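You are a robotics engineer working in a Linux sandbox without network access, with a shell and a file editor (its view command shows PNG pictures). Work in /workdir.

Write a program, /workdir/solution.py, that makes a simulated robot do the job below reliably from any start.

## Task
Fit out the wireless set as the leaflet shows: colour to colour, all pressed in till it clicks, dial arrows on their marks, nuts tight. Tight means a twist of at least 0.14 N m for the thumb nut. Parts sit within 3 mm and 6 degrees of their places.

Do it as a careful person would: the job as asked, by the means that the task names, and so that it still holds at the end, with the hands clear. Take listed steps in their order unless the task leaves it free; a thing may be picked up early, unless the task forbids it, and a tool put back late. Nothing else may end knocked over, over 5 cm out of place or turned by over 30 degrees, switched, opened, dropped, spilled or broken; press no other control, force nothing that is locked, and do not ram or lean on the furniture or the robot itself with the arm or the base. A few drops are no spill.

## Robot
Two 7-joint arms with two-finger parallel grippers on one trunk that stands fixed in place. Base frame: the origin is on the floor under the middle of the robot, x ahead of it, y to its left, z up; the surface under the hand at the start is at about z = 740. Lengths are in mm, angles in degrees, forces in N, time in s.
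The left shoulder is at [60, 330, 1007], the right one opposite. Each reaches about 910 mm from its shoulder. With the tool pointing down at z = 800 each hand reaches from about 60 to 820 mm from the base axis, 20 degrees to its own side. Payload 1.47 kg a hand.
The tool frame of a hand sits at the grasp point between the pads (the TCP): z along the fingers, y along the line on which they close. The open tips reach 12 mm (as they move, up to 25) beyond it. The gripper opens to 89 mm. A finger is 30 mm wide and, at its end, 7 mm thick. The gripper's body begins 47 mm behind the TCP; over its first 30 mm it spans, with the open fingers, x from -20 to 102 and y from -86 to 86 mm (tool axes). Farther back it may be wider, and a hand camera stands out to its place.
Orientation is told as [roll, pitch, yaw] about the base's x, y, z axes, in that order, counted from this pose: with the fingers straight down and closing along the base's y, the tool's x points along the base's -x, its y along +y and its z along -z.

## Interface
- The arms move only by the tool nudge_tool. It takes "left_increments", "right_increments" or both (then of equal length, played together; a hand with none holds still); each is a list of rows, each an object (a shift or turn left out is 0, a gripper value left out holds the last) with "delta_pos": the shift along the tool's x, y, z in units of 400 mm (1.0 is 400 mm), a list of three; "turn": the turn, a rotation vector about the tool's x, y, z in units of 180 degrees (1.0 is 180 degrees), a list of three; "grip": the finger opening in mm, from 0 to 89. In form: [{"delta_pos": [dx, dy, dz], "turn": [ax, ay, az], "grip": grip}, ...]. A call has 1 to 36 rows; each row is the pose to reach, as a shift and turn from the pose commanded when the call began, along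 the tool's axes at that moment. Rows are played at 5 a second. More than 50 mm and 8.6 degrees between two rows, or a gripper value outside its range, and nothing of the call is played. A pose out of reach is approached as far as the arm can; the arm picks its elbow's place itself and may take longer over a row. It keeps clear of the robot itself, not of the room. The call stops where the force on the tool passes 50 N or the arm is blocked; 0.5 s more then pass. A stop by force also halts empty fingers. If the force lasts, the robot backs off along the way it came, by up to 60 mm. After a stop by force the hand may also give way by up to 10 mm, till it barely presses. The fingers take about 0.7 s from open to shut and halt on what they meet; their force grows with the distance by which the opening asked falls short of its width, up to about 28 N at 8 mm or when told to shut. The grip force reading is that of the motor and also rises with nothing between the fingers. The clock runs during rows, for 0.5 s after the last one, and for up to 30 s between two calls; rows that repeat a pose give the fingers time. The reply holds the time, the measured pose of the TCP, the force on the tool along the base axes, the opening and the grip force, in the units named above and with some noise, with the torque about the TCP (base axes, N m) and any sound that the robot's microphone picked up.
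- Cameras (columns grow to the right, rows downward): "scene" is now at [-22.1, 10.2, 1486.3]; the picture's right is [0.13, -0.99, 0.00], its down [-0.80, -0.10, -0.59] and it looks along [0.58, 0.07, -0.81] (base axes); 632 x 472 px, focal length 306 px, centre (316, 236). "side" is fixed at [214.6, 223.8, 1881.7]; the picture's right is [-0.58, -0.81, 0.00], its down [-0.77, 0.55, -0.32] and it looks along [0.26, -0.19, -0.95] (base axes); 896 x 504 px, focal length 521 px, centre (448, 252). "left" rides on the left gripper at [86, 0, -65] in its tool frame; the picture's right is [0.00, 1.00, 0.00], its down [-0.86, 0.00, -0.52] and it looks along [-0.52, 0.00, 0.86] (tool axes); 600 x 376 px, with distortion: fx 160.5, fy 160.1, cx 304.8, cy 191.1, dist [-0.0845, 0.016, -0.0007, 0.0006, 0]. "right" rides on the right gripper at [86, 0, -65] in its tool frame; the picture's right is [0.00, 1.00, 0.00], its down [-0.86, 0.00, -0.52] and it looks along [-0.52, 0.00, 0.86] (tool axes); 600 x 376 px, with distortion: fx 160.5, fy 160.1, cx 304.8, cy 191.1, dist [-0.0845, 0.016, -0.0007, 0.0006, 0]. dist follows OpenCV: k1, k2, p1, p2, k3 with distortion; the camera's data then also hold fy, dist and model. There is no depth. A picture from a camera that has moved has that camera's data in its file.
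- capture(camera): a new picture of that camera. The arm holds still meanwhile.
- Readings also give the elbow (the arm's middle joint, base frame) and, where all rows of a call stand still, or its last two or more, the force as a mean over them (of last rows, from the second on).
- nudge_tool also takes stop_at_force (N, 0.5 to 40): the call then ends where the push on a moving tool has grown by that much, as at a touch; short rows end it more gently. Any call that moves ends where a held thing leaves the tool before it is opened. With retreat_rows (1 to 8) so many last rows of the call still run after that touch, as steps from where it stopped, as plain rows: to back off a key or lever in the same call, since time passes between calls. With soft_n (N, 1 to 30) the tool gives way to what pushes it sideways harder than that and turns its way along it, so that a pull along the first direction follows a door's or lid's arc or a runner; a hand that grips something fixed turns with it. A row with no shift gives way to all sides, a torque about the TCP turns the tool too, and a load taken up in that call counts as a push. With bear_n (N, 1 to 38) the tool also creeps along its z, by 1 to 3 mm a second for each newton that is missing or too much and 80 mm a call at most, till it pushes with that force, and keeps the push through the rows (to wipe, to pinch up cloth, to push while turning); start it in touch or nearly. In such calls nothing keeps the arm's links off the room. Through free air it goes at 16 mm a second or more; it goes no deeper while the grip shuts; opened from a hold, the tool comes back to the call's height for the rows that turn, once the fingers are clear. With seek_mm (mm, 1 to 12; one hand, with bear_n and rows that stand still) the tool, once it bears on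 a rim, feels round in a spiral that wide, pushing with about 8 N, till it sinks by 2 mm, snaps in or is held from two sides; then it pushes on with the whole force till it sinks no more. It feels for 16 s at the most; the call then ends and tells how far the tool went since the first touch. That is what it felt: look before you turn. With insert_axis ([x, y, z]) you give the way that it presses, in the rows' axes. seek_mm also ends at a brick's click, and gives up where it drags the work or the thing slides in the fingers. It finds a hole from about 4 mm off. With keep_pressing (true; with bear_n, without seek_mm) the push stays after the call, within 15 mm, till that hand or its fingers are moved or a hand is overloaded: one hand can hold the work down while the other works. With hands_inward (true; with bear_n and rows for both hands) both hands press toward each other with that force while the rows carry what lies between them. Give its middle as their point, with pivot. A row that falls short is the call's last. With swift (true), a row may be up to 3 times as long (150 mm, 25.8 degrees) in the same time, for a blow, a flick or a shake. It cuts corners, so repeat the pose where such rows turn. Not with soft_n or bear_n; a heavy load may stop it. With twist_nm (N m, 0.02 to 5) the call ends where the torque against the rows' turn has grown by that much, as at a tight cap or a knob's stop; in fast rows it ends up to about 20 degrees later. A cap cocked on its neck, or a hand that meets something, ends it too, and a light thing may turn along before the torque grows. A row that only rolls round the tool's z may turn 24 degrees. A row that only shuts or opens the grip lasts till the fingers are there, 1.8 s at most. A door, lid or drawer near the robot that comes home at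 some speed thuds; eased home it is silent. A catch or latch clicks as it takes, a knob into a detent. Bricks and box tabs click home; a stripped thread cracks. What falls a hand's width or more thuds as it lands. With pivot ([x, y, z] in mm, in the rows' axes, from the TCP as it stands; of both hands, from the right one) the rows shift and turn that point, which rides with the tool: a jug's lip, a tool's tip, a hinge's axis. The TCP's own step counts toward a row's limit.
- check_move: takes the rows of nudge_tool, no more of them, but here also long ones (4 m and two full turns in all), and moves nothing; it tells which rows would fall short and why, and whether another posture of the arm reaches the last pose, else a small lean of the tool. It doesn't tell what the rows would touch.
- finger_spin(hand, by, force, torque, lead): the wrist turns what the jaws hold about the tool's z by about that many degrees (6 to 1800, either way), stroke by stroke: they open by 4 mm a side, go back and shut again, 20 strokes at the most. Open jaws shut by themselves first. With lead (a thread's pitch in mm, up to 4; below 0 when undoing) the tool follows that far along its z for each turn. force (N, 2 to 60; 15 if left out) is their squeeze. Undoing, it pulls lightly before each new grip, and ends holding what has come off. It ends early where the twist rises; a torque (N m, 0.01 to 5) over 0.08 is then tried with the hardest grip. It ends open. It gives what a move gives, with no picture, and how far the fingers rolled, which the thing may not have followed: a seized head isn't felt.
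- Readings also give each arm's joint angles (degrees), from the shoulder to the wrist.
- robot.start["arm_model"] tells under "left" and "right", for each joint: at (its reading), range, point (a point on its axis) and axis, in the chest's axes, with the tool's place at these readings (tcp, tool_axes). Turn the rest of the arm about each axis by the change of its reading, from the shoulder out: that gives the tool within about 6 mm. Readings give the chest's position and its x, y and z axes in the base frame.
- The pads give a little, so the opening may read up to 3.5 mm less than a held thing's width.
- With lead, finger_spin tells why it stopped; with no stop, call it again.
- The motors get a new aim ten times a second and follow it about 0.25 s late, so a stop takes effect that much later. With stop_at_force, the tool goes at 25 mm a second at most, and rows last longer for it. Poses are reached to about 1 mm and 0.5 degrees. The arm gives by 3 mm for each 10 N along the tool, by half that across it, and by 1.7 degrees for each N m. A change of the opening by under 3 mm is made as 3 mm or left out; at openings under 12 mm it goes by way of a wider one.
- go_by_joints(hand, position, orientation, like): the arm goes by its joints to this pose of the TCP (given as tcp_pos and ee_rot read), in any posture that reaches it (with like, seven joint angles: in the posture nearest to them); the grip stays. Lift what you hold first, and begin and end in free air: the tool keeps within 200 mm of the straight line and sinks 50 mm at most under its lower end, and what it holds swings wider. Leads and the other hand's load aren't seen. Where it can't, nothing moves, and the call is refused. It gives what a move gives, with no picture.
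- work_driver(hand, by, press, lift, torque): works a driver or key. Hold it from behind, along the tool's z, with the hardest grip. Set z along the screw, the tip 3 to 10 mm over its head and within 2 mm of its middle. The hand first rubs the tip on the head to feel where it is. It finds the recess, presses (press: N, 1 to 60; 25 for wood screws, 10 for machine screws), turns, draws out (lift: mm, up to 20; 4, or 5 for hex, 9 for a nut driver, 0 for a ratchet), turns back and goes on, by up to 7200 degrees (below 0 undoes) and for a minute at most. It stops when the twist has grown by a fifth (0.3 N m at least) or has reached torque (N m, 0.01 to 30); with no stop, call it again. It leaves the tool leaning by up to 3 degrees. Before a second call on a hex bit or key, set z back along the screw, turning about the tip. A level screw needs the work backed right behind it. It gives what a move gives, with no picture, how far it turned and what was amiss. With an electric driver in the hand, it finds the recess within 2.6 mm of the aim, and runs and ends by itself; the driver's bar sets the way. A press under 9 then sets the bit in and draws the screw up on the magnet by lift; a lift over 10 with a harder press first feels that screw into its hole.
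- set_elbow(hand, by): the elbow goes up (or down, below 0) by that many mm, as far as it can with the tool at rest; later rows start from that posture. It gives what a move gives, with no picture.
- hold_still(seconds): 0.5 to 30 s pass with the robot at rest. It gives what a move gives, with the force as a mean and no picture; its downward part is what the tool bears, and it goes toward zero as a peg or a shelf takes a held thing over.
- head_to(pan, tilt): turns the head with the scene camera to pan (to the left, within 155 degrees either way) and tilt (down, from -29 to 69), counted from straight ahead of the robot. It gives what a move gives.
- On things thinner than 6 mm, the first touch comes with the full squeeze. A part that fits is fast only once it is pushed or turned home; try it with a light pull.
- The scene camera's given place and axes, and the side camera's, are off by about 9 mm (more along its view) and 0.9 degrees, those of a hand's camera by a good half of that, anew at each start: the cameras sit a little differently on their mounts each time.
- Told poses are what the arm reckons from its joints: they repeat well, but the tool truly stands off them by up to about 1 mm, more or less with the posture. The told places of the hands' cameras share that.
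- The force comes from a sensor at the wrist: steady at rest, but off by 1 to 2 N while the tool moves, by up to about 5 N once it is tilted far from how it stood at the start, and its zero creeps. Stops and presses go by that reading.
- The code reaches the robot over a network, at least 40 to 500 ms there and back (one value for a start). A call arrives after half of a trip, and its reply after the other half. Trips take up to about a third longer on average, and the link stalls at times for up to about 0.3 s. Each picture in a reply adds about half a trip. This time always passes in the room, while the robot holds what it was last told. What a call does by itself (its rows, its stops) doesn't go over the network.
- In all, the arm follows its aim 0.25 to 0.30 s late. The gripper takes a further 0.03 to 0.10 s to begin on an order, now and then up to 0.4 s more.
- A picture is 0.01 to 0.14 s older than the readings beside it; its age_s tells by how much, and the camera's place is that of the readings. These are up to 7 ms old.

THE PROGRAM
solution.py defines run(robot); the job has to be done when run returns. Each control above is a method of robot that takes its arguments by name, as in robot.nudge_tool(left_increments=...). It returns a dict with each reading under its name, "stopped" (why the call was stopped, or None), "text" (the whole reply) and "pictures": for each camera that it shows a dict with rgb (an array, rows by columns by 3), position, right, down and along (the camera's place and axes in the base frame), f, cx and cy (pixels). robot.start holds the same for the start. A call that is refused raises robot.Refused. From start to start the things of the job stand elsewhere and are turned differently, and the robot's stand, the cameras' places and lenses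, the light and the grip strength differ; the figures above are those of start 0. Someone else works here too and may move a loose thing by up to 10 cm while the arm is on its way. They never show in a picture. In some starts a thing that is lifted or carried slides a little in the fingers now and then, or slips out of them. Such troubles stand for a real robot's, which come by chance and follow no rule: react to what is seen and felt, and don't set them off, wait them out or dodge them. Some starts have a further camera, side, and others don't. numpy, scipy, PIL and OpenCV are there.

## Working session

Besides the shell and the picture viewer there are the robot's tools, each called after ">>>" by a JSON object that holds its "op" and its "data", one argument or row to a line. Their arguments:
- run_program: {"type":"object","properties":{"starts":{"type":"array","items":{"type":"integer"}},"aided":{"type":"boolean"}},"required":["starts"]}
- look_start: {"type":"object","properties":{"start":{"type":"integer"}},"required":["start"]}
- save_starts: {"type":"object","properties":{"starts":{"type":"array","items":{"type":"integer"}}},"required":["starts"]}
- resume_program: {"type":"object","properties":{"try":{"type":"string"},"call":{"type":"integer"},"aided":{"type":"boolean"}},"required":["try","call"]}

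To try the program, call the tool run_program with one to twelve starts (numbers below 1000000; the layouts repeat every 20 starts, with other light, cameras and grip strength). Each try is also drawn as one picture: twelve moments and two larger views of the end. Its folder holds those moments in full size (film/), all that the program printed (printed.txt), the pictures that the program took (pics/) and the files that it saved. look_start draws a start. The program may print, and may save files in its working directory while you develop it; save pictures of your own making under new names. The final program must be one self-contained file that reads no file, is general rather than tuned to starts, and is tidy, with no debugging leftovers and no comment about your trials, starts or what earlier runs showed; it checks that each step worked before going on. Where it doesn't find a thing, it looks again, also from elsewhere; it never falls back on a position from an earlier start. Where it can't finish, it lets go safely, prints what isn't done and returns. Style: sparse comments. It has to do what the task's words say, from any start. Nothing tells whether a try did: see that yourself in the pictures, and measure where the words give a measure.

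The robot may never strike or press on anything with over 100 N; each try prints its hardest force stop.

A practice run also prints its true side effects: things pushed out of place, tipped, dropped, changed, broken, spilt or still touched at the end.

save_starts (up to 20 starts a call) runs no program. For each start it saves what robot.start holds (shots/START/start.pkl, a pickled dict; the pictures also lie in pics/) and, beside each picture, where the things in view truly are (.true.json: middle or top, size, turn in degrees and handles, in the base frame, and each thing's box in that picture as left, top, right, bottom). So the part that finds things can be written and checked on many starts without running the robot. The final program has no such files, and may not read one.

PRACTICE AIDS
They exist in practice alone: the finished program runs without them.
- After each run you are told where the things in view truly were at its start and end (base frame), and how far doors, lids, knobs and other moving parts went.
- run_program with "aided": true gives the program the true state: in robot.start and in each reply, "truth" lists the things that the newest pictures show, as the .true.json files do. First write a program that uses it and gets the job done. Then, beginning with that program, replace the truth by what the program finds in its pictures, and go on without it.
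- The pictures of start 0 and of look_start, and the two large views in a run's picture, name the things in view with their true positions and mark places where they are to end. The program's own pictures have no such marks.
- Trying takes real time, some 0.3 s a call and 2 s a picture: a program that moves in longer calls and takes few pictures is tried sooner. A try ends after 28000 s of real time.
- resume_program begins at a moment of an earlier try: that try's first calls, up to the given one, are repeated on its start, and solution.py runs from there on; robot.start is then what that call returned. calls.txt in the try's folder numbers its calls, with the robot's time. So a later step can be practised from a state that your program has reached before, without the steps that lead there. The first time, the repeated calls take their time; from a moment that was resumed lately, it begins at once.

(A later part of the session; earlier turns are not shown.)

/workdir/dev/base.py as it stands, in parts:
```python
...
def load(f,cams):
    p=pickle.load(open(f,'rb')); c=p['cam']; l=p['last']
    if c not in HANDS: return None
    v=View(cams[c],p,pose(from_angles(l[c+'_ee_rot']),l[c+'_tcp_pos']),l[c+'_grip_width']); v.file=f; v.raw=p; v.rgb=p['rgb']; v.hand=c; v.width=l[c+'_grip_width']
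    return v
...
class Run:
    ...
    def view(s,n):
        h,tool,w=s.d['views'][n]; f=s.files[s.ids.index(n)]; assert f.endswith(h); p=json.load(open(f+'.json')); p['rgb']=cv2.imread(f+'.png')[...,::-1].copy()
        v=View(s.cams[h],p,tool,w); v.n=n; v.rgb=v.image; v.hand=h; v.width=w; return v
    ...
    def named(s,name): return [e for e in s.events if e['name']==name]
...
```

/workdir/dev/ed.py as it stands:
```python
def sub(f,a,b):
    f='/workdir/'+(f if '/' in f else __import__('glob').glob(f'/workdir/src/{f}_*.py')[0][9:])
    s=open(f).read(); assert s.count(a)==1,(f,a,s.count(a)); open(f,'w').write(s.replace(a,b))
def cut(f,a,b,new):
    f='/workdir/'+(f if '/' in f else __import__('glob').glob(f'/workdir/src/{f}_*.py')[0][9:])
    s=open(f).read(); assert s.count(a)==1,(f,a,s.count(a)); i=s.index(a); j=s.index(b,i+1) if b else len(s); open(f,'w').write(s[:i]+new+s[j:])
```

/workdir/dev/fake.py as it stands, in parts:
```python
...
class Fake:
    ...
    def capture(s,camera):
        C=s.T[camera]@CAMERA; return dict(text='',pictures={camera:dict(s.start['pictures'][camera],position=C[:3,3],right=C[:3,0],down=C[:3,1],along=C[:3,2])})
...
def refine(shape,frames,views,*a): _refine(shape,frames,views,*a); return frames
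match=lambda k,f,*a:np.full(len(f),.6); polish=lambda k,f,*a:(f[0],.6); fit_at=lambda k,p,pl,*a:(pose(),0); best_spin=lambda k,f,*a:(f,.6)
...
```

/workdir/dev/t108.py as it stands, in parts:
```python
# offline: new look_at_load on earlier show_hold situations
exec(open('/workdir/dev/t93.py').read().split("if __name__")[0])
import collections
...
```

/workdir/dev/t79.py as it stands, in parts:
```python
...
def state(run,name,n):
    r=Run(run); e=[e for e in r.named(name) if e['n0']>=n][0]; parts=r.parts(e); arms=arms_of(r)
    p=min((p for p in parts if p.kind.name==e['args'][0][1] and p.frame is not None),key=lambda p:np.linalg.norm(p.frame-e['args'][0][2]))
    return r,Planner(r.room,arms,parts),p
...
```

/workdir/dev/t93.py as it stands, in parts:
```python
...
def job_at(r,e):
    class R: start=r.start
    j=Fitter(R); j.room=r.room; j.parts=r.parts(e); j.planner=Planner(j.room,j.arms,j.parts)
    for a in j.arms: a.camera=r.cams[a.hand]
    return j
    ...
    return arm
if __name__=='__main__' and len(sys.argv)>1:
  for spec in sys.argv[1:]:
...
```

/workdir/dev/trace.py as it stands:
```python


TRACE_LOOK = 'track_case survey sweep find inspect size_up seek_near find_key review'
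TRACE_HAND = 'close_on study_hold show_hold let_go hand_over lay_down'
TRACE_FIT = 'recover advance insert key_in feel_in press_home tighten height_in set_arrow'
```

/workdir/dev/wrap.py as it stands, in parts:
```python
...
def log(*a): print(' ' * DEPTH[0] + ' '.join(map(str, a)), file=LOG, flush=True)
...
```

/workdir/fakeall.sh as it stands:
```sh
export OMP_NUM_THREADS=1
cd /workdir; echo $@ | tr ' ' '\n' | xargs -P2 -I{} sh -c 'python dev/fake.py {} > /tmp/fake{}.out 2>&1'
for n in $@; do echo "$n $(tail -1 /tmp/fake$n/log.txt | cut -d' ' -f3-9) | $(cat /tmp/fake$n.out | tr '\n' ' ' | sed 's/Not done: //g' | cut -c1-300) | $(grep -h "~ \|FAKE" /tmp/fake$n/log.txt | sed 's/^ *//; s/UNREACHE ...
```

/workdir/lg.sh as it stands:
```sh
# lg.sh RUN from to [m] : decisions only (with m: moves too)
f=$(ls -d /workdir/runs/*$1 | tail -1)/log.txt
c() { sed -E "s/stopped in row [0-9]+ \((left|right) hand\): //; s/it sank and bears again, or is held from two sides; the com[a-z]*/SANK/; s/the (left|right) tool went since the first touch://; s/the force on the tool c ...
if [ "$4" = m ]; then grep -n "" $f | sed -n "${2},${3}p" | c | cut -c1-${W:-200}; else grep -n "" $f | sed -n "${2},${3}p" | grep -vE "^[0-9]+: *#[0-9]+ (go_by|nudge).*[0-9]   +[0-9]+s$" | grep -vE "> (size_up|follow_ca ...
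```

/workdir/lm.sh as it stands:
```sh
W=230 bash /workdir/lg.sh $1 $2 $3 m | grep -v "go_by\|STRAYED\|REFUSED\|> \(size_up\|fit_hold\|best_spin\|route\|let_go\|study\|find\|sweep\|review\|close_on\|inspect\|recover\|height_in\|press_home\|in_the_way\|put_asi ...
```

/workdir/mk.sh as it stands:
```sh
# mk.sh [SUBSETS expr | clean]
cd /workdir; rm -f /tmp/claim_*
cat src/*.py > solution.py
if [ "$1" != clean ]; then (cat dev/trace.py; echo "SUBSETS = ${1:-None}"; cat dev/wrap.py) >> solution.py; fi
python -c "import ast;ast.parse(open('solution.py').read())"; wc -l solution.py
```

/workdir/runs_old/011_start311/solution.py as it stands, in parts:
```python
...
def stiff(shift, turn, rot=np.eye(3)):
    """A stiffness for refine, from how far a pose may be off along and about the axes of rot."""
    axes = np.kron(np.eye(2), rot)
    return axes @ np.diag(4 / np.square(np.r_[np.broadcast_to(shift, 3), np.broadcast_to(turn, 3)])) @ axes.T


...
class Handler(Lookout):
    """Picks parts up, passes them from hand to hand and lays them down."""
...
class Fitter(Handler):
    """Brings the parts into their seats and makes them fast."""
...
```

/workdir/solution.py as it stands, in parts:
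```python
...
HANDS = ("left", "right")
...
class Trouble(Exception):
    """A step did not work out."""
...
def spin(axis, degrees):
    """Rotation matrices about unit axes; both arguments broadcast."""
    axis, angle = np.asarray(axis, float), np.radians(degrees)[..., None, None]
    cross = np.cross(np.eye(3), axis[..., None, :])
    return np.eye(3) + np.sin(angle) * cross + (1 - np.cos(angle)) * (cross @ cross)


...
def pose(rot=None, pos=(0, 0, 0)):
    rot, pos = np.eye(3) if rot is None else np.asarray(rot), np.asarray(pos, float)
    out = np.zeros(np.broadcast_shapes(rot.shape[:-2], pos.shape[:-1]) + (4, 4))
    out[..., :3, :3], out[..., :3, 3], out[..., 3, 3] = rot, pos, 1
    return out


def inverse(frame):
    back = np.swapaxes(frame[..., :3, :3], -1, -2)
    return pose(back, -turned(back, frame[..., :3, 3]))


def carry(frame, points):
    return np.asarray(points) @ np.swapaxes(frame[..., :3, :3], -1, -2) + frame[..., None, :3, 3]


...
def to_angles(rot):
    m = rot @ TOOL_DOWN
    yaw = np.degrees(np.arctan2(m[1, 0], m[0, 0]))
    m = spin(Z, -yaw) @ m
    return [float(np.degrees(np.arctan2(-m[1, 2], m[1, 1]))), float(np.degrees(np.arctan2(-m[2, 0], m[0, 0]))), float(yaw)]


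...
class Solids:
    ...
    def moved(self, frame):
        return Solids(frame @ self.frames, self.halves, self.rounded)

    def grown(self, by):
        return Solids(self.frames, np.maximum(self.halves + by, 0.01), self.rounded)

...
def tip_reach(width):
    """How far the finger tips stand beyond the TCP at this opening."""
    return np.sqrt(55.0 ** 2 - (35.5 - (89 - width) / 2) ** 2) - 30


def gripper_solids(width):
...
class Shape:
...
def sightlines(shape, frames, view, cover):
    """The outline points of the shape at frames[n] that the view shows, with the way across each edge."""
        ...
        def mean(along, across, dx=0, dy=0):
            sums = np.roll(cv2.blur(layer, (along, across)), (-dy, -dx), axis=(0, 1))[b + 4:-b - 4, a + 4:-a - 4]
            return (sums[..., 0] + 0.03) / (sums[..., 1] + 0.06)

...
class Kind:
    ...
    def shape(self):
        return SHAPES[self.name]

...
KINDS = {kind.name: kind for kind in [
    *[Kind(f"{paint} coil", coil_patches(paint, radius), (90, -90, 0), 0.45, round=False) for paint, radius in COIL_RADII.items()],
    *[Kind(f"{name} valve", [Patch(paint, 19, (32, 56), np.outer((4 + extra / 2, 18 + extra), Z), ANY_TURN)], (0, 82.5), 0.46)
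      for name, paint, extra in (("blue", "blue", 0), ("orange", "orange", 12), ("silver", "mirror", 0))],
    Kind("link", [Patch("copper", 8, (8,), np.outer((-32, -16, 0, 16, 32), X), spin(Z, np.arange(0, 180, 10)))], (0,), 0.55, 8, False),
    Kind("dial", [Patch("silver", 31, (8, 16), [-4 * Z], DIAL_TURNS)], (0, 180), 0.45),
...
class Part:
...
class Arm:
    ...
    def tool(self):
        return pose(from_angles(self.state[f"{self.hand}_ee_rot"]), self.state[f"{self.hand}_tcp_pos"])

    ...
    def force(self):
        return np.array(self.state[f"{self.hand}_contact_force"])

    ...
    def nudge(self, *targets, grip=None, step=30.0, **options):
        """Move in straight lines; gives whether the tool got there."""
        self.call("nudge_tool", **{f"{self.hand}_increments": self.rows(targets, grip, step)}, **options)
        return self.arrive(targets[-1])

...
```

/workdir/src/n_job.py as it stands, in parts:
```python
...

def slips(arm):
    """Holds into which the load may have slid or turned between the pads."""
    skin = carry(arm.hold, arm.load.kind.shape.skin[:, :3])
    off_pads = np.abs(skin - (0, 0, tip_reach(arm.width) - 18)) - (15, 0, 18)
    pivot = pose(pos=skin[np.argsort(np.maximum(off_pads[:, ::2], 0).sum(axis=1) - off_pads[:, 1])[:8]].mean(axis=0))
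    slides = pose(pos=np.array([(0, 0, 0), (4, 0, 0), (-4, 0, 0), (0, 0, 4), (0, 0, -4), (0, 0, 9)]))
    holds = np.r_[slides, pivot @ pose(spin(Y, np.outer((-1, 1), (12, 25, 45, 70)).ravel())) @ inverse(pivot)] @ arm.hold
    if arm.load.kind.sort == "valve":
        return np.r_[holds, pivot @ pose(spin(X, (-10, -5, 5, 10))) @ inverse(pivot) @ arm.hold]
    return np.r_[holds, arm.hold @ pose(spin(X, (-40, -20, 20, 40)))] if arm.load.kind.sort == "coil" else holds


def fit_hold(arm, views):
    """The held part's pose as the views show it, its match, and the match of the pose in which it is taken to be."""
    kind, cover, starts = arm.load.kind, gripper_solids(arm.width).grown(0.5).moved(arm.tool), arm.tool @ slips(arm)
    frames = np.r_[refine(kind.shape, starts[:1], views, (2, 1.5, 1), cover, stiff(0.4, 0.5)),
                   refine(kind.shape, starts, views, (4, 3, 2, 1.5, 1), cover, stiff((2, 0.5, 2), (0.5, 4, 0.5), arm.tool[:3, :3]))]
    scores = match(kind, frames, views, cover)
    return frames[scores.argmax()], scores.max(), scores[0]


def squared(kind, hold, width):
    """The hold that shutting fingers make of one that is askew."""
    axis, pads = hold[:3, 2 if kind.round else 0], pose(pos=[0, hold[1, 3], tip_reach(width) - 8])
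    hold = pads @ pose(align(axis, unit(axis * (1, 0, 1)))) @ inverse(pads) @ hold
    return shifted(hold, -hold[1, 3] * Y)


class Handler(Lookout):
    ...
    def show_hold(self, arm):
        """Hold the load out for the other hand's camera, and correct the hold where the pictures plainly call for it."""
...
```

```bash
cd /workdir && python - <<'E'
exec(open('/workdir/dev/ed.py').read())
cut('n','def slips(arm):','def squared(','''def slips(arm):
    """Holds into which the load may have slid or turned between the pads."""
    skin, sort = carry(arm.hold, arm.load.kind.shape.skin[:, :3]), arm.load.kind.sort
    off_pads = np.abs(skin - (0, 0, tip_reach(arm.width) - 18)) - (15, 0, 18)
    pivot = pose(pos=skin[np.argsort(np.maximum(off_pads[:, ::2], 0).sum(axis=1) - off_pads[:, 1])[:8]].mean(axis=0))
    slides = pose(pos=np.array([(0, 0, 0), (4, 0, 0), (-4, 0, 0), (0, 0, 4), (0, 0, -4), (0, 0, 9), (0, 0, -9)]))
    turns = np.r_[spin(Y, (0, 12, -12, 25, -25, 45, -45, 70, -70)), spin(X, (-8, 8) if sort == "valve" else ())]
    holds = (slides[:, None] @ pivot @ pose(turns) @ inverse(pivot) @ arm.hold).reshape(-1, 4, 4)
    return np.r_[holds, arm.hold @ pose(spin(X, (-40, -20, -8, 8, 20, 40)))] if sort == "coil" else holds


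def fit_hold(arm, views):
    """The held part's pose as the views show it, its match, and the match of the pose in which it is taken to be."""
    kind, cover, starts = arm.load.kind, gripper_solids(arm.width).grown(0.5).moved(arm.tool), arm.tool @ slips(arm)
    frames = np.r_[refine(kind.shape, starts[:1], views, (2, 1.5, 1), cover, stiff(0.4, 0.5)),
                   refine(kind.shape, starts, views, (4, 3, 2, 1.5, 1), cover, stiff((2, 0.5, 2), (0.5, 4, 0.5), arm.tool[:3, :3]))]
    scores = match(kind, frames, views, cover)
    shown = scores * sum(np.bincount(sightlines(kind.shape, frames, view, cover)[0], minlength=len(frames)) for view in views)
    scores *= (shown / (shown.max() + 1e-6)) ** 0.25
    return frames[scores.argmax()], scores.max(), scores[0]


''')
E
cat > dev/x14.py <<'E'

# ---- experiment: forced show_hold, injected hold errors
DONE = set()
_insert, _study = Fitter.insert, Handler.study_hold
SKIP = [0]
def study(self, arm):
    if SKIP[0]:
        SKIP[0] = 0; arm.capture(); return self.room.case
    return _study(self, arm)
Handler.study_hold = study
def insert(self, arm, seat, targets):
    name = seat.kind.name
    if name not in DONE:
        DONE.add(name); log('FORCED show_hold'); self.show_hold(arm)
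        k = len(DONE) + int(os.getcwd().split('start')[-1][:3] if 'start' in os.getcwd() else 0)
        if name == 'cream coil' and k % 2:
            raise Trouble('FORCED get rid')
        if seat.kind.sort in ('plug', 'coil'):
            pads = pose(pos=[0, 0, tip_reach(arm.width) - 12]); err = (20 if seat.kind.sort == 'plug' else 13) * (-1) ** k
            arm.hold = pads @ pose(spin(Y, err)) @ inverse(pads) @ arm.hold; SKIP[0] = 1; log('INJECTED', err)
    return _insert(self, arm, seat, targets)
Fitter.insert = insert
_move = Arm.move
def move(self, *targets, grip=None, step=10.0):
    if self.load and step == 6 and self.force[2] > 4 and 'soft' not in DONE:
        DONE.add('soft'); log('FORCED soft'); self.nudge(targets[-1], step=step, soft_n=3)
    return _move(self, *targets, grip=grip, step=step)
Arm.move = move
E
bash mk.sh "[[3,4,8,9,10,11,12,13,14,17],[0,1,6,8,9,10,11,12,13,15]]" && cat dev/x14.py >> solution.py && sed -n 1,200p dev/fake.py | head -40
```

```text
2705 solution.py
# kinematic dry run with perception stubbed: python dev/fake.py N
exec(open('/workdir/dev/base.py').read())
n=int(sys.argv[1]); os.makedirs(f'/tmp/fake{n}',exist_ok=True); os.chdir(f'/tmp/fake{n}')
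exec(open('/workdir/dev/trace.py').read()); SUBSETS=None; exec(compile(open('/workdir/dev/wrap.py').read(),'/workdir/dev/wrap.py','exec'))
ROOM,FOUND=pickle.load(open(f'/workdir/ds/found{n}.pkl','rb'))
class Fake:
    class Refused(Exception): pass
    def __init__(s):
        s.start=pickle.load(open(f'/workdir/shots/{n}/start.pkl','rb')); s.st={k:v for k,v in s.start.items() if k.startswith(HANDS)}; s.t=0
        s.K={h:Kinematics(s.start['arm_model'][h],pose(np.array(s.start['chest axes']).T,s.start['chest position'])) for h in HANDS}
        s.T={h:pose(from_angles(s.st[h+'_ee_rot']),s.st[h+'_tcp_pos']) for h in HANDS}
    def put(s,h,T,q=None):
        q0=np.array(s.st[h+'_joint angles']) if q is None else np.array(q); _,Q,_=s.K[h].postures(T[None],.5)
        d=np.abs(Q-q0).max(1) if len(Q) else [999]
        if np.min(d)>30: log('FAKE UNREACHED',fr(T),np.min(d)); return False
        s.T[h]=T; s.st[h+'_joint angles']=Q[d.argmin()].tolist(); s.st[h+'_tcp_pos']=T[:3,3].tolist(); s.st[h+'_ee_rot']=to_angles(T[:3,:3]); return True
    def reply(s,text='',stopped=None): return dict(s.st,time=s.t,text=text,stopped=stopped)
    def nudge_tool(s,**kw):
        for h in HANDS:
            rows=kw.get(h+'_increments')
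            if not rows: continue
            assert len(rows)<=36,len(rows); T0=s.T[h]; s.t+=len(rows)*.2+.5
            for r in rows:
                if not s.put(h,T0@twist(np.r_[np.array(r.get('delta_pos',[0,0,0]))*400,np.array(r.get('turn',[0,0,0]))*180])): break
                if 'grip' in r: s.st[h+'_grip_width']=r['grip'] if r['grip']>0 or len(rows)>1 else WANT[0]
            if 'bear_n' in kw:
                s.t+=14; s.put(h,shifted(s.T[h],-WANT[1]*Z)); return s.reply('heard: snap' if WANT[2] else '')
        return s.reply()
    def go_by_joints(s,hand,position,orientation,like):
        s.t+=np.abs(np.array(like)-s.st[hand+'_joint angles']).max()/55+1.2; s.put(hand,pose(from_angles(orientation),position),like); return s.reply()
    def finger_spin(s,hand,**k): s.t+=140; s.put(hand,shifted(s.T[hand],-4*Z)); return s.reply('','torque')
    def capture(s,camera):
        C=s.T[camera]@CAMERA; return dict(text='',pictures={camera:dict(s.start['pictures'][camera],position=C[:3,3],right=C[:3,0],down=C[:3,1],along=C[:3,2])})
WANT=[0,0,0]
_c=Handler.close_on
def close_on(self,part,grip,*a): WANT[0]=grip.width-1; return _c(self,part,grip,*a)
Handler.close_on=close_on
_i=Fitter.insert
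def insert(self,arm,seat,target): WANT[1]=seat.entry+3; WANT[2]=seat.kind.name not in('link','nut','knob','dial'); return _i(self,arm,seat,target)
Fitter.insert=insert
```

```bash
cd /workdir && tail -5 solution.py && grep -c "look_at_load" src/*.py | tr '\n' ' ' && bash fakeall.sh 2 9 && python - <<'E'
exec(open('/workdir/dev/t93.py').read().split("if __name__")[0])
r=Run('018_start805')
seen=set()
for e in r.named('fit_hold'):
    a=e['args'][0]; s=a[5][1].split()[-1]
    if s in seen: continue
    seen.add(s); j=job_at(r,e); arm=j.arms[HANDS.index(a[1])]
    arm.state[arm.hand+'_ee_rot']=to_angles(a[2][:3,:3]); arm.state[arm.hand+'_tcp_pos']=a[2][:3,3]; arm.state[arm.hand+'_grip_width']=a[3]; arm.hold=a[4]; arm.load=Part(KINDS[a[5][1]],a[2]@a[4])
    t=time.time(); f,b,k=fit_hold(arm,[r.view(n) for _,n in e['args'][1]]); print(s,len(slips(arm)),'%.2f %.2f | old %.2f %.2f  %.1fs'%(b,k,*e['result'][1:],time.time()-t))
E
```

```text
def move(self, *targets, grip=None, step=10.0):
    if self.load and step == 6 and self.force[2] > 4 and 'soft' not in DONE:
        DONE.add('soft'); log('FORCED soft'); self.nudge(targets[-1], step=step, soft_n=3)
    return _move(self, *targets, grip=grip, step=step)
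Arm.move = move
src/a_geom.py:0 src/b_kin.py:0 src/c_solid.py:0 src/d_view.py:0 src/e_case.py:0 src/f_shape.py:0 src/g_fit.py:0 src/h_room.py:0 src/i_find.py:0 src/j_arm.py:0 src/k_grasp.py:0 src/l_plan.py:0 src/m_look.py:1 src/n_job.py:1 2 cpu 56 rss 195 t 1503.557135783301 |  |  1 the way is too winding;
9 cpu 72 rss 206 t 1672.7437839516954 |  |  3 FAKE ; 1 no clear way; 1 the left arm did not get there;
link 63 0.67 0.63 | old 0.67 0.65  0.1s
nut 63 0.70 0.68 | old 0.74 0.72  0.1s
cartridge 63 0.50 0.43 | old 0.45 0.45  0.1s
knob 63 0.60 0.48 | old 0.54 0.52  0.1s
dial 63 0.57 0.39 | old 0.57 0.42  0.2s
plug 63 0.66 0.52 | old 0.68 0.55  0.1s
coil 69 0.64 0.62 | old 0.72 0.64  0.2s
valve 77 0.37 0.32 | old 0.46 0.40  0.2s
```

>>> {"op": "run_program", "data": {
  "starts": [923,924,925,937],
  "aided": true
}}

```text
start 923: the program ran to its end; ended at 2209 s after 1193 calls; force stops 2, the hardest at 57 N; side effects: none; picture: runs/020_start923/film.png
truly, at the start (base frame, mm): wireless case middle [643.0, 165.0, 792.0], turned -87.0 degrees; copper link middle [490.0, -150.0, 766.0], turned -90.0 degrees; thumb nut middle [676.0, 417.0, 763.0], turned -9.0 degrees; thumb nut middle [462.0, 227.0, 747.0], turned 51.0 degrees; resistor cartridge middle [553.0, -205.0, 766.0], turned -90.0 degrees; small knob middle [424.0, -12.0, 751.0], turned -48.0 degrees; small knob middle [516.0, -281.0, 751.0], turned 157.0 degrees; tuning dial middle [626.0, -164.0, 767.0], turned -62.0 degrees; tuning dial middle [680.0, -275.0, 759.0], turned -104.0 degrees; red plug middle [436.0, 517.0, 747.0], turned 162.0 degrees; yellow plug middle [419.0, 468.0, 747.0], turned -151.0 degrees; blue plug middle [434.0, 314.0, 747.0], turned -124.0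 degrees; green coil middle [730.0, -150.0, 792.0], turned -90.0 degrees; red coil middle [730.0, -212.0, 788.0], turned -90.0 degrees; cream coil middle [577.0, -300.0, 749.0], turned -91.0 degrees; silver valve middle [496.0, 438.0, 775.0], turned 108.0 degrees
truly, at the end (base frame, mm): wireless case middle [643.0, 165.0, 792.0], turned -87.0 degrees; copper link middle [653.0, 41.0, 829.0], turned -88.0 degrees; thumb nut middle [652.0, 76.0, 839.0], turned -96.0 degrees; thumb nut middle [462.0, 227.0, 747.0], turned 51.0 degrees; resistor cartridge middle [553.0, -205.0, 766.0], turned -90.0 degrees; small knob middle [424.0, -12.0, 751.0], turned -48.0 degrees; small knob middle [515.0, -281.0, 752.0], turned 157.0 degrees; tuning dial middle [569.0, 137.0, 832.0], turned -88.0 degrees; tuning dial middle [680.0, -275.0, 759.0], turned -104.0 degrees; red plug middle [561.0, 327.0, 838.0], turned 90.0 degrees; yellow plug middle [562.0, 292.0, 838.0], turned 143.0 degrees; blue plug middle [564.0, 257.0, 839.0], turned -137.0 degrees; green coil middle [641.0, 320.0, 867.0], turned -87.0 degrees; red coil middle [644.0, 260.0, 863.0], turned -87.0 degrees; cream coil middle [647.0, 201.0, 860.0], turned -87.0 degrees; silver valve middle [496.0, 438.0, 775.0], turned 108.0 degrees
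[('link', True), ('nut', True), ('dial', np.True_), ('red plug', True), ('yellow plug', True), ('blue plug', True), ('green coil', True), ('red coil', True), ('cream coil', True), ('blue valve', True)]

start 924: the program ran to its end; ended at 2236 s after 1242 calls; force stops 0; side effects: none; picture: runs/020_start924/film.png
truly, at the start (base frame, mm): wireless case middle [595.0, 130.0, 792.0], turned -90.0 degrees; copper link middle [443.0, -199.0, 766.0], turned -88.0 degrees; thumb nut middle [543.0, 612.0, 747.0], turned -96.0 degrees; thumb nut middle [486.0, 602.0, 747.0], turned 7.0 degrees; resistor cartridge middle [508.0, -252.0, 766.0], turned -88.0 degrees; small knob middle [457.0, -51.0, 751.0], turned -168.0 degrees; small knob middle [675.0, -120.0, 767.0], turned 149.0 degrees; tuning dial middle [568.0, -123.0, 767.0], turned -160.0 degrees; tuning dial middle [589.0, -242.0, 767.0], turned -38.0 degrees; red plug middle [434.0, 308.0, 747.0], turned 173.0 degrees; yellow plug middle [396.0, 339.0, 747.0], turned -118.0 degrees; blue plug middle [392.0, 298.0, 747.0], turned 80.0 degrees; green coil middle [683.0, -191.0, 792.0], turned -88.0 degrees; red coil middle [685.0, -253.0, 788.0], turned -88.0 degrees; cream coil middle [697.0, -361.0, 749.0], turned -9.0 degrees; silver valve middle [656.0, 606.0, 759.0], turned -95.0 degrees
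truly, at the end (base frame, mm): wireless case middle [595.0, 130.0, 792.0], turned -90.0 degrees; copper link middle [599.0, 5.0, 829.0], turned 90.0 degrees; thumb nut middle [600.0, 40.0, 839.0], turned -162.0 degrees; thumb nut middle [486.0, 602.0, 747.0], turned 7.0 degrees; resistor cartridge middle [508.0, -252.0, 766.0], turned -88.0 degrees; small knob middle [457.0, -51.0, 751.0], turned -168.0 degrees; small knob middle [675.0, -120.0, 767.0], turned 149.0 degrees; tuning dial middle [520.0, 105.0, 832.0], turned -90.0 degrees; tuning dial middle [589.0, -242.0, 767.0], turned -38.0 degrees; red plug middle [520.0, 295.0, 838.0], turned -108.0 degrees; yellow plug middle [520.0, 260.0, 838.0], turned 142.0 degrees; blue plug middle [520.0, 225.0, 838.0], turned 40.0 degrees; green coil middle [600.0, 285.0, 867.0], turned -89.0 degrees; red coil middle [600.0, 225.0, 863.0], turned -91.0 degrees; cream coil middle [600.0, 165.0, 860.0], turned -90.0 degrees; silver valve middle [656.0, 606.0, 759.0], turned -95.0 degrees
[('link', True), ('nut', True), ('dial', np.True_), ('red plug', True), ('yellow plug', True), ('blue plug', True), ('green coil', True), ('red coil', True), ('cream coil', True), ('blue valve', True)]

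start 925: the program ran to its end; ended at 3255 s after 1778 calls; force stops 1, the hardest at 50 N; side effects: none; picture: runs/020_start925/film.png
truly, at the start (base frame, mm): wireless case middle [645.0, 130.0, 792.0], turned -90.0 degrees; copper link middle [499.0, -204.0, 766.0], turned -86.0 degrees; thumb nut middle [411.0, 403.0, 747.0], turned 59.0 degrees; thumb nut middle [415.0, 491.0, 747.0], turned 107.0 degrees; resistor cartridge middle [566.0, -255.0, 766.0], turned -86.0 degrees; small knob middle [685.0, -109.0, 767.0], turned -102.0 degrees; small knob middle [621.0, -349.0, 751.0], turned 1.0 degrees; tuning dial middle [629.0, -232.0, 767.0], turned -75.0 degrees; tuning dial middle [474.0, -12.0, 751.0], turned 169.0 degrees; red plug middle [465.0, 157.0, 747.0], turned -96.0 degrees; yellow plug middle [465.0, 353.0, 747.0], turned -131.0 degrees; blue plug middle [458.0, 294.0, 747.0], turned 124.0 degrees; green coil middle [739.0, -187.0, 792.0], turned -86.0 degrees; red coil middle [743.0, -249.0, 788.0], turned -86.0 degrees; cream coil middle [431.0, -222.0, 749.0], turned 90.0 degrees; silver valve middle [573.0, 589.0, 759.0], turned 124.0 degrees
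truly, at the end (base frame, mm): wireless case middle [632.0, 138.0, 792.0], turned -86.0 degrees; copper link middle [500.0, -205.0, 766.0], turned -86.0 degrees; thumb nut middle [411.0, 403.0, 747.0], turned 59.0 degrees; thumb nut middle [415.0, 491.0, 747.0], turned 107.0 degrees; resistor cartridge middle [638.0, 117.0, 828.0], turned -86.0 degrees; small knob middle [685.0, -108.0, 767.0], turned -102.0 degrees; small knob middle [554.0, 177.0, 832.0], turned 52.0 degrees; tuning dial middle [629.0, -232.0, 767.0], turned -74.0 degrees; tuning dial middle [474.0, -12.0, 751.0], turned 169.0 degrees; red plug middle [546.0, 297.0, 838.0], turned 173.0 degrees; yellow plug middle [548.0, 262.0, 838.0], turned 10.0 degrees; blue plug middle [550.0, 227.0, 838.0], turned -127.0 degrees; green coil middle [626.0, 293.0, 867.0], turned -85.0 degrees; red coil middle [630.0, 233.0, 863.0], turned -85.0 degrees; cream coil middle [634.0, 173.0, 860.0], turned 94.0 degrees; silver valve middle [584.0, 475.0, 802.0], turned 108.0 degrees
[('cartridge', True), ('knob', True), ('red plug', True), ('yellow plug', True), ('blue plug', True), ('green coil', True), ('red coil', True), ('cream coil', True), ('silver valve', True), ('orange valve', True)]

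start 937: the program ran to its end; ended at 2536 s after 1551 calls; force stops 0; side effects: none; picture: runs/020_start937/film.png
truly, at the start (base frame, mm): wireless case middle [647.0, 85.0, 792.0], turned -90.0 degrees; copper link middle [501.0, -231.0, 766.0], turned -94.0 degrees; thumb nut middle [412.0, 358.0, 747.0], turned -85.0 degrees; thumb nut middle [468.0, 82.0, 747.0], turned -118.0 degrees; resistor cartridge middle [560.0, -290.0, 766.0], turned -94.0 degrees; small knob middle [450.0, -253.0, 752.0], turned 103.0 degrees; small knob middle [713.0, -407.0, 751.0], turned -38.0 degrees; tuning dial middle [638.0, -183.0, 767.0], turned 99.0 degrees; tuning dial middle [468.0, -37.0, 751.0], turned 173.0 degrees; red plug middle [483.0, 529.0, 747.0], turned 136.0 degrees; yellow plug middle [402.0, 183.0, 747.0], turned -129.0 degrees; blue plug middle [480.0, 264.0, 747.0], turned 139.0 degrees; green coil middle [740.0, -247.0, 792.0], turned -94.0 degrees; red coil middle [736.0, -309.0, 788.0], turned -94.0 degrees; cream coil middle [628.0, -377.0, 749.0], turned 8.0 degrees; silver valve middle [691.0, 594.0, 759.0], turned 156.0 degrees
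truly, at the end (base frame, mm): wireless case middle [642.0, 88.0, 792.0], turned -88.0 degrees; copper link middle [501.0, -231.0, 766.0], turned -94.0 degrees; thumb nut middle [431.0, 334.0, 747.0], turned -86.0 degrees; thumb nut middle [468.0, 82.0, 747.0], turned -118.0 degrees; resistor cartridge middle [648.0, 67.0, 828.0], turned -88.0 degrees; small knob middle [566.0, 131.0, 832.0], turned -167.0 degrees; small knob middle [713.0, -407.0, 751.0], turned -38.0 degrees; tuning dial middle [638.0, -183.0, 767.0], turned 99.0 degrees; tuning dial middle [468.0, -37.0, 751.0], turned 173.0 degrees; red plug middle [562.0, 251.0, 838.0], turned 67.0 degrees; yellow plug middle [575.0, 491.0, 763.0], turned 177.0 degrees; blue plug middle [564.0, 181.0, 838.0], turned 81.0 degrees; green coil middle [643.0, 243.0, 867.0], turned -89.0 degrees; red coil middle [644.0, 183.0, 863.0], turned -88.0 degrees; cream coil middle [646.0, 123.0, 860.0], turned -89.0 degrees; silver valve middle [566.0, 457.0, 802.0], turned 180.0 degrees
[('cartridge', True), ('knob', True), ('red plug', True), ('yellow plug', True), ('blue plug', True), ('green coil', True), ('red coil', True), ('cream coil', True), ('silver valve', True), ('orange valve', True)]
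```

```bash
cd /workdir && python dev/sm.py 020 2>&1 | cut -c1-260 | head -60
```

```text
923 redP:miss@359,miss@393,h,again@535; yellowP:again@654; blueP:again@773,again@818; greenC:again@922; redC:h,again@1059; creamC:h,FORCED get rid@1148,rest,rest,rest,lost@1237,h,again@1350; blueV:rest {'~ out of reach': 1, 'STRAYED': 11, '~ no clear way': 6, 
924 redP:h,again@447,again@492; yellowP:h,reach@561,rest,h,again@723; blueP:h,again@871,again@910,notin@915,rest,lost@1004,h; greenC:again@1195; redC:again@1304; creamC:h,again@1451; blueV:rest {'STRAYED': 8, 'REFUSED': 26, '~ no clear way': 8, '~ out of reach
925 redP:lost@257,h,again@372; yellowP:h,noroom@479,rest,rest,rest,h; blueP:noroom@710,rest,rest,rest,h; greenC:h,loose@955,lost@987,h; redC:again@1208; creamC:h,loose@1330,lost@1368,loose@1462,rv,miss@1564,miss@1602,miss@1642,rv,cant@1736,cant@1770,cant@1803,
937 redP:again@311; yellowP:h,again@467; blueP:again@577,again@625,notin@631,rest,miss@720,miss@750,rv,lost@846,lost@874,lost@904,rv,h; greenC:noroom@1101,rest,rest,rest,h; redC:loose@1322; creamC:h,again@1519; silverV:rest,moved@1632,rest,rest; orangeV:rest {
```

```bash
cd /workdir && grep -n "yellow plug" runs/020_start937/log.txt | grep -v "size_up\|fit_hold\|let_go" | cut -c1-230 | head -70
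```

```text
326:> advance <yellow plug [411.4 176.5 746.7] z[-84  55   2] x-103 s=0.58 | T-off [-9.4  6.5  0.3] yaw=-129.0 tilt=89> seat yellow plug
327: > inspect <yellow plug [411.4 176.5 746.7] z[-84  55   2] x-103 s=0.58 | T-off [-9.4  6.5  0.3] yaw=-129.0 tilt=89>
338: < inspect [v291 v293 v296] <yellow plug [402.7 181.5 746.9] z[ 83 -56   2] x-45 s=0.62 | T-off [-0.7  1.5  0.1] yaw=-129.0 tilt=89> cpu 1.1
339: > route <yellow plug [402.7 181.5 746.9] z[ 83 -56   2] x-45 s=0.62 | T-off [-0.7  1.5  0.1] yaw=-129.0 tilt=89> seat yellow plug True
344: > close_on <yellow plug [402.7 181.5 746.9] z[ 83 -56   2] x-45 s=0.62 | T-off [-0.7  1.5  0.1] yaw=-129.0 tilt=89> grip right w14 [-21.5  -0.1 -15. ] z[100   0   0] x20
350: < close_on  <yellow plug [402.7 181.5 746.9] z[ 83 -56   2] x-45 s=0.62 | T-off [-0.7  0.5  0.1] yaw=-128.0 tilt=89> cpu 0.1
353: > hand_over right <yellow plug [402.6 182.  802.2] z[ 83 -56   2] x-46 s=0.62 | T-off [ 0.4 -0.  -0.2] yaw=-128.0 tilt=89> grip left w14 [-0. -0. 29.] z[   0    0 -100] x-150
356:  > study_hold right <yellow plug [507.9  84.3 965.2] z[-29  47  83] x114 s=0.62 | T-off [ 0.1 -0.3 -1.2] yaw=-53.0 tilt=34>
359:   > show_hold right <yellow plug [507.9  84.3 965.2] z[-29  47  83] x114 s=0.62 | T-off [ 0.1 -0.3 -1.2] yaw=-53.0 tilt=34>
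369:   < show_hold  right <yellow plug [514.6  77.9 992.3] z[-48  47  74] x128 s=0.62 | T-off [-1.6  2.1 -2.3] yaw=-38.0 tilt=34> cpu 1.1
370:  < study_hold [646.3  84.3   0. ] z[  0   0 100] x-90 right <yellow plug [514.6  77.9 992.3] z[-48  47  74] x128 s=0.62 | T-off [-1.6  2.1 -2.3] yaw=-38.0 tilt=34> cpu 1.2
371:  > close_on <yellow plug [514.6  77.9 992.3] z[-48  47  74] x128 s=0.62 | T-off [-1.6  2.1 -2.3] yaw=-38.0 tilt=34> grip left w14 [-0. -0. 29.] z[   0    0 -100] x-150 [v322]
376:  < close_on  <yellow plug [514.6  77.9 992.3] z[-48  47  74] x128 s=0.62 | T-off [-1.6  1.1 -2.3] yaw=-38.0 tilt=34> cpu 0.1
385: > show_hold left <yellow plug [514.6  77.9 992.3] z[-48  47  74] x128 s=0.62 | T-off [-2.6  1.1 -2.3] yaw=-37.0 tilt=35>
398: < show_hold  left <yellow plug [540.   43.2 969.3] z[-4 39 92] x113 s=0.62 | T-off [-2.   1.8 -2.3] yaw=-52.0 tilt=36> cpu 1.2
400: > insert left <yellow plug [540.   43.2 969.3] z[-4 39 92] x113 s=0.62 | T-off [-2.   1.8 -2.3] yaw=-52.0 tilt=36> seat yellow plug arr(24, 4, 4)
406:  > feel_in left <yellow plug [572.  214.9 862.7] z[  0   0 100] x150 s=0.62 | T-off [3.  0.1 0.3] yaw=-22.0 tilt=36> seat yellow plug [571.6 214.5 839.2] z[  0   0 100] x150 0 False
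417:  < feel_in False left <yellow plug [564.7 215.  822.8] z[  0   0 100] x147 s=0.62 | T-off [ 3.3 -0.  15.2] yaw=-60.0 tilt=79> cpu 0.0
421:  > show_hold left <yellow plug [564.6 214.7 862. ] z[ -1   0 100] x147 s=0.62 | T-off [ 3.4  0.3 15. ] yaw=-60.0 tilt=79>
432:  < show_hold  left <yellow plug [541.4  47.2 980.9] z[-64  70  33] x72 s=0.62 | T-off [ 1.6 -1.2  0.1] yaw=-105.0 tilt=79> cpu 0.8
436:  > study_hold left <yellow plug [571.5 213.8 862.1] z[  0   0 100] x60 s=0.62 | T-off [ 0.5 -0.8 -1.1] yaw=-106.0 tilt=9>
439:   > show_hold left <yellow plug [571.5 213.8 862.1] z[  0   0 100] x60 s=0.62 | T-off [ 0.5 -0.8 -1.1] yaw=-106.0 tilt=9>
460:   < show_hold  left <yellow plug [531.   60.4 970.8] z[14 14 98] x15 s=0.62 | T-off [ 1.   0.6 -0.8] yaw=-151.0 tilt=9> cpu 2.0
461:  < study_hold [645.5  83.9   0. ] z[  0   0 100] x-90 left <yellow plug [531.   60.4 970.8] z[14 14 98] x15 s=0.62 | T-off [ 1.   0.6 -0.8] yaw=-151.0 tilt=9> cpu 2.2
465:  > feel_in left <yellow plug [571.7 214.3 862.6] z[  0   0 100] x45 s=0.62 | T-off [ 0.3  0.7 -0.6] yaw=-121.0 tilt=2> seat yellow plug [570.9 214.1 839.2] z[  0   0 100] x45 1 False
474:  < feel_in True left <yellow plug [571.1 213.5 838.7] z[  3   0 100] x44 s=0.62 | T-off [-0.1  0.5 -0.7] yaw=-121.0 tilt=3> cpu 0.0
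475: < insert True left <yellow plug [571.1 213.5 838.7] z[  3   0 100] x44 s=0.62 | T-off [-0.1  0.5 -0.7] yaw=-121.0 tilt=3> cpu 3.3
481:< advance  <yellow plug [571.6 214.5 839.2] z[  0   0 100] x-90 s=0.62 | T-off [-0.6 -0.5 -1.2] yaw=-121.0 tilt=2> cpu 8.8
```

```bash
cd /workdir && C=215 bash lm.sh 020_start937 482 760 "s/xx//" | head -150
```

```text
482:> advance <blue plug [479.4 262.2 746.8] z[-57 -82 2] x155 s=0.71 | T-off [0.6 1.8 0.2] yaw=139.0 tilt=89> seat blue plug
484:  #411 l t=698 [565.2 179 897.1] [2 -38 73] g 88.8
492:  < size_up True <blue plug [479.5 262.2 746.9] z[-56 -83 2] x-81 s=0.69 | T-off [0.5 1.8 0.1] yaw=139.0 tilt=89>
494:  < size_up True <blue valve [480.5 180.4 759 ] z[-72 -69 13] x-113 s=0.55 >
495: < inspect [v414 v417 v420] <blue plug [479.5 262.2 746.9] z[-56 -83 2] x-81 s=0.69 | T-off [0.5 1.8 0.1] yaw=139.0 tilt=89>
497: < route move 8.0 [grip left w14 [-23.1 0.4 11.2] z[71 -1 -71] x179] -> [571.5 179.5 839.2] z[0 0 100] x-29 SEAT
499:  #421 l t=710 [421.1 225.8 805 ] [-0 -24 -65] g 33.6
502:  #425 l t=716 [469.7 249.4 792.3] [0 44 -124] g 33.6
503:  #426 l t=718 [473 254.3 770.1] [0 44 -124] g 33.6 {saf: 7}  
504:  #427 l t=719 [473.1 253.8 770.3] [0 44 -124] g 13.6
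506: #428 l t=720 [472.8 253.6 781.7] [0 44 -124] F [0.9 -0.3 0 ] g 13.6
507: #429 l t=722 [473.2 254 825.6] [0 44 -124] g 13.6
508: FORCED show_hold
509: > show_hold left <blue plug [479.3 263 802.3] z[-56 -83 1] x-73 s=0.69 | T-off [0.7 1 -0.3] yaw=139.0 tilt=89>
517:  ~ no clear way
524:  < fit_hold [[538.7 67.7 967.2] z[-75 -66 0] x-39 0.62 0.61]
525: < show_hold  left <blue plug [538.6 66.2 967.2] z[-75 -66 1] x-84 s=0.69 | T-off [1.4 2.8 -1.2] yaw=124.0 tilt=89>
526: INJECTED -20
527: > insert left <blue plug [538.6 66.2 967.2] z[-75 -66 1] x-84 s=0.69 | T-off [1.4 2.8 -1.2] yaw=124.0 tilt=89> seat blue plug arr(24, 4, 4)
529:  #447 l t=760 [588 189 875.5] [0 -25 -150] g 13.6
530:  #449 l t=761 [588.1 189 876 ] [0 -25 -150] g 13.6
531:  > feel_in left <blue plug [571.2 179.4 862.2] z[0 0 100] x-149 s=0.69 | T-off [1.8 0.6 -6.2] yaw=41.0 tilt=20> seat blue plug [571.5 179.5 839.2] z[0 0 100] x-149 0 False
532:   #450 l t=762 [588.4 189.2 866.7] [0 -25 -150] g 13.6
533:   #451 l t=780 [596.8 200.4 852.4] [-0 -27 -150] F [-0.2 -0.8 6.2] g 13.1 {bear_n: 12, seek_mm: 3}  [ [6.8, 10.3, -7.5]]
534:  < feel_in False left <blue plug [579.6 190.5 839.2] z[2 1 100] x-149 s=0.69 | T-off [2.4 1.5 -4.2] yaw=45.0 tilt=29>
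535:  #452 l t=781 [595.1 201.8 870.6] [-0 -27 -150] g 13.1
536:  #453 l t=782 [597.5 200.7 876 ] [-0 -26 -150] g 13.1
537:  > show_hold left <blue plug [580.4 190.9 862.6] z[2 1 100] x-149 s=0.69 | T-off [2.6 1.1 -3.6] yaw=45.0 tilt=30>
548:   < fit_hold [[518.6 47.9 971.8] z[-33 -34 88] x-134 0.70 0.25]
549:  < show_hold  left <blue plug [518.6 47.9 971.8] z[-33 -34 88] x-134 s=0.69 | T-off [0.4 0.1 0.2] yaw=60.0 tilt=30>
551:  #468 l t=808 [571.5 203.4 869.7] [0 -54 -90] F [0.1 0.7 -1 ] g 13.1
554:   < fit_hold [[571.2 179.2 862.1] z[0 0 100] x-89 0.00 0.00]
555:   > show_hold left <blue plug [571.2 179.2 862.1] z[0 0 100] x-89 s=0.69 | T-off [-0.2 0.8 -0.1] yaw=103.0 tilt=2>
567:    < fit_hold [[514 43.2 982.6] z[0 0 100] x-134 0.62 0.62]
568:   < show_hold  left <blue plug [514 43.1 982.1] z[0 0 100] x-134 s=0.69 | T-off [0 0.9 0.9] yaw=58.0 tilt=2>
572:  #486 l t=834 [571.9 204 870.6] [0 -54 -90] F [0.3 0.8 -1 ] g 13.1
573:  #487 l t=834 [571.6 203.9 870.2] [0 -54 -90] F [0.1 0.6 -1 ] g 13.1
574:  > feel_in left <blue plug [571.4 179.7 862.6] z[0 0 100] x-89 s=0.69 | T-off [-0.4 1.3 0.4] yaw=103.0 tilt=2> seat blue plug [571.5 179.5 839.2] z[0 0 100] x-89 1 False
575:   #488 l t=836 [572.3 203.2 864.9] [0 -54 -90] F [-1.3 0.4 5.4] g 13.1
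576:   #489 l t=836 [572.7 203.1 863.6] [0 -54 -91] F [-2.2 -0.2 11.5] g 13.1
577:   #490 l t=845 [570.3 203.3 861.1] [2 -54 -92] g 13.1 {bear_n: 12, seek_mm: 4}  SANK [ [-2.5, 0.4, -2.2]]
578:  < feel_in False left <blue plug [570 179 853.6] z[-2 1 100] x-90 s=0.69 | T-off [-0 1 0.4] yaw=102.0 tilt=2>
579:  #491 l t=846 [568.9 203.5 862.9] [2 -55 -92] F [2.8 0.4 -13.4] g 13.1
580:  #492 l t=847 [572 203.3 876.7] [3 -54 -93] F [0.1 0.7 -1.5] g 13.1 [heard: pop]
581:  > show_hold left <blue plug [571.8 179.1 869.1] z[-3 0 100] x-90 s=0.69 | T-off [0.2 0.9 -0.1] yaw=102.0 tilt=2>
594:   < fit_hold [[514.7 44.3 982.7] z[-8 -4 100] x-134 0.54 0.52]
595:  < show_hold  left <blue plug [513.4 43.6 982.4] z[-2 2 100] x-135 s=0.69 | T-off [0.6 0.4 0.6] yaw=57.0 tilt=2>
598:  #510 l t=876 [572.2 203.8 872.5] [0 -54 -90] F [-1.3 0.5 3.9] g 13.1
599:  #511 l t=877 [571.9 203.9 869.3] [0 -54 -90] F [-0.1 0.4 3.3] g 13.1
602:   < fit_hold [[571.7 179.7 861.7] z[0 0 100] x-89 0.00 0.00]
603:   > show_hold left <blue plug [571.7 179.7 861.7] z[0 0 100] x-89 s=0.69 | T-off [0.3 1.3 0.3] yaw=103.0 tilt=2>
616:    < fit_hold [[514.1 44.1 982.3] z[-5 -5 100] x-134 0.52 0.51]
617:   < show_hold  left <blue plug [512.5 43.3 982.3] z[0 0 100] x-134 s=0.69 | T-off [1.5 0.7 -0.3] yaw=57.0 tilt=2>
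620:  #529 l t=904 [571.9 204.1 870.8] [-0 -54 -90] F [-0.5 0.3 1.1] g 13.1
621:  #530 l t=905 [571.8 204.4 870.7] [-0 -54 -90] F [-0.6 -0.8 1.8] g 13.1
622:  > feel_in left <blue plug [571.3 180.2 863.1] z[0 0 100] x-90 s=0.69 | T-off [-0.3 0.8 -0.1] yaw=102.0 tilt=2> seat blue plug [571.1 180 839.2] z[0 0 100] x-90 2 True
623:   #531 l t=906 [573 204.3 866.1] [0 -54 -91] F [-1 0.5 9.5] g 13.1
624:   #532 l t=907 [572.7 204.6 864.5] [1 -54 -91] F [-1.4 0.2 14.8] g 13.1
625:   #533 l t=924 [570.1 201.2 858.4] [1 -54 -94] F [1.1 1.4 6.8] g 13.1 {bear_n: 12, seek_mm: 5}  [ [-2.4, -3.3, -5.9]]
626:  < feel_in False left <blue plug [568.8 177 850.9] z[-1 1 100] x-92 s=0.69 | T-off [0.2 1 0.1] yaw=100.0 tilt=2>
627:  #534 l t=924 [568.9 200.9 864.4] [1 -55 -93] F [-0.1 1.8 -2 ] g 13.1
628:  #535 l t=925 [569.5 199.5 871.2] [2 -55 -94] F [0 0.6 -1.1] g 13.1
629:  ~ the blue plug did not go in
630: ! insert TROUBLE the blue plug did not go in
631:! advance TROUBLE the blue plug did not go in
633: #536 l t=927 [570.1 200.2 896 ] [2 -55 -94] F [0 0.5 -1.1] g 13.1
634: > show_hold left <blue plug [568.8 176 888.6] z[-2 1 100] x-92 s=0.69 | T-off [0.2 1 0.4] yaw=100.0 tilt=2>
646:  < fit_hold [[513.1 44.8 982.4] z[-4 -2 100] x-137 0.58 0.55]
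647: < show_hold  left <blue plug [512.2 44.1 983.1] z[0 2 100] x-137 s=0.69 | T-off [0.8 0.9 -0.1] yaw=55.0 tilt=1>
648: > lay_down left <blue plug [512.2 44.1 983.1] z[0 2 100] x-137 s=0.69 | T-off [0.8 0.9 -0.1] yaw=55.0 tilt=1> arr(240, 4, 4)
652:  #554 l t=957 [566.3 465 805.4] [-1 35 -91] g 13.1
655:   < fit_hold [[565.7 477.4 776.2] z[-1 -91 -40] x90 0.22 0.11]
656:   > show_hold left <blue plug [565.8 472.2 781.1] z[0 -100 2] x-85 s=0.69 | T-off [-0.8 -0.2 0.9] yaw=-178.0 tilt=91>
675:    < fit_hold [[534 64.5 964.6] z[-70 -71 9] x-134 0.49 0.47]
676:   < show_hold  left <blue plug [534.2 63.6 964.5] z[-71 -71 2] x-126 s=0.69 | T-off [0.8 1.4 1.5] yaw=137.0 tilt=90>
680:  #579 l t=998 [566.4 464.8 805.5] [-1 35 -90] g 13.1
681:  #580 l t=998 [566.1 464.6 805.4] [-1 35 -91] g 13.1
682:  #581 l t=1000 [565.9 465 793.4] [-1 35 -91] g 13.1 {saf: 4}  
683:  #582 l t=1002 [566.2 464.7 786.2] [-1 35 -91] g 13.1 {saf: 3}  FORCE asked; t 
685:   #583 l t=1003 [566.1 464.7 786.2] [-1 35 -91] g 28.3
686:   #584 l t=1004 [566.1 463.5 795.8] [-1 35 -91] g 28.3
687:   #585 l t=1006 [567 459.6 836.4] [-1 35 -91] g 28.3
689: < lay_down  left
691:> track_case
692: #586 l t=1007 [567.1 459.7 836.3] [-1 35 -91] g 88.8
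696:< track_case 
697:> advance <blue plug [565.4 471.9 762.9] z[0 -100 2] x-90 s=0.69 | T-off [-8.4 -0.9 0.1] yaw=-175.0 tilt=89> seat blue plug
707:  < size_up True <blue plug [557.3 469.5 762.9] z[9 -100 2] x-89 s=0.63 | T-off [-0.3 1.5 0.1] yaw=-175.0 tilt=89>
708: < inspect [v595 v598 v601] <blue plug [557.3 469.5 762.9] z[9 -100 2] x-89 s=0.63 | T-off [-0.3 1.5 0.1] yaw=-175.0 tilt=89>
710: < route move 7.7 [grip left w14 [-21.5 -0 -15 ] z[100 0 0] x-6, grip right w14 [-0 0.9 30.5] z[0 -50 -87] x90] -> [572.1 179 839.2] z[0 0 100] x120 SEAT
714:  #605 l t=1039 [556 484.2 807 ] [0 1 95] g 34.0
715:  #606 l t=1042 [559.7 484.5 791.8] [-1 1 95] F [0.7 0.3 1.5] g 34.0 {saf: 7}  FORCE asked; t 
716:  #607 l t=1042 [559.8 484.6 791.8] [-1 1 95] F [0.9 0.2 2.1] g 34.0
717:  #608 l t=1044 [555.4 485.7 828.4] [0 1 95] g 34.0
718:  ~ the blue plug was not caught
719: ! close_on TROUBLE the blue plug was not caught
720:! advance TROUBLE the blue plug was not caught
723:> track_case
724: #609 l t=1045 [555.6 485.4 828.2] [0 1 95] g 88.8
728:< track_case 
729:> advance <blue plug [557.3 469.5 762.9] z[9 -100 2] x-89 s=0.63 | T-off [-0.3 1.5 0.1] yaw=-175.0 tilt=89> seat blue plug
736:  < size_up True <blue plug [556.9 469.6 762.9] z[10 -100 2] x-157 s=0.65 | T-off [0.1 1.4 0.1] yaw=-175.0 tilt=89>
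737: < inspect [v617 v620 v622] <blue plug [556.9 469.6 762.9] z[10 -100 2] x-157 s=0.65 | T-off [0.1 1.4 0.1] yaw=-175.0 tilt=89>
739: < route move 8.4 [grip left w14 [-23.1 -1.3 11.2] z[71 4 -71] x-177] -> [571.8 179.5 839.2] z[0 0 100] x-33 SEAT
743:  #626 l t=1070 [558.5 457.9 808.2] [0 44 -84] g 34.0
744:  #627 l t=1072 [561.3 456 789.9] [1 44 -84] F [3.1 -2.1 6 ] g 34.7 {saf: 7}  
745:  #628 l t=1072 [561.1 456.4 789.9] [1 44 -84] F [2.7 -1.9 5.7] g 34.7
746:  #629 l t=1074 [554.8 458.8 827.5] [-1 44 -85] g 34.0
747:  #630 l t=1075 [558.6 456.1 830.8] [0 44 -84] F [0.8 -0.2 0 ] g 34.0
748:  ~ the blue plug was not caught
749: ! close_on TROUBLE the blue plug was not caught
750:! advance TROUBLE the blue plug was not caught
753:> track_case
754: #631 l t=1076 [558.2 456.3 830.6] [0 44 -84] g 88.3
759:< track_case 
```

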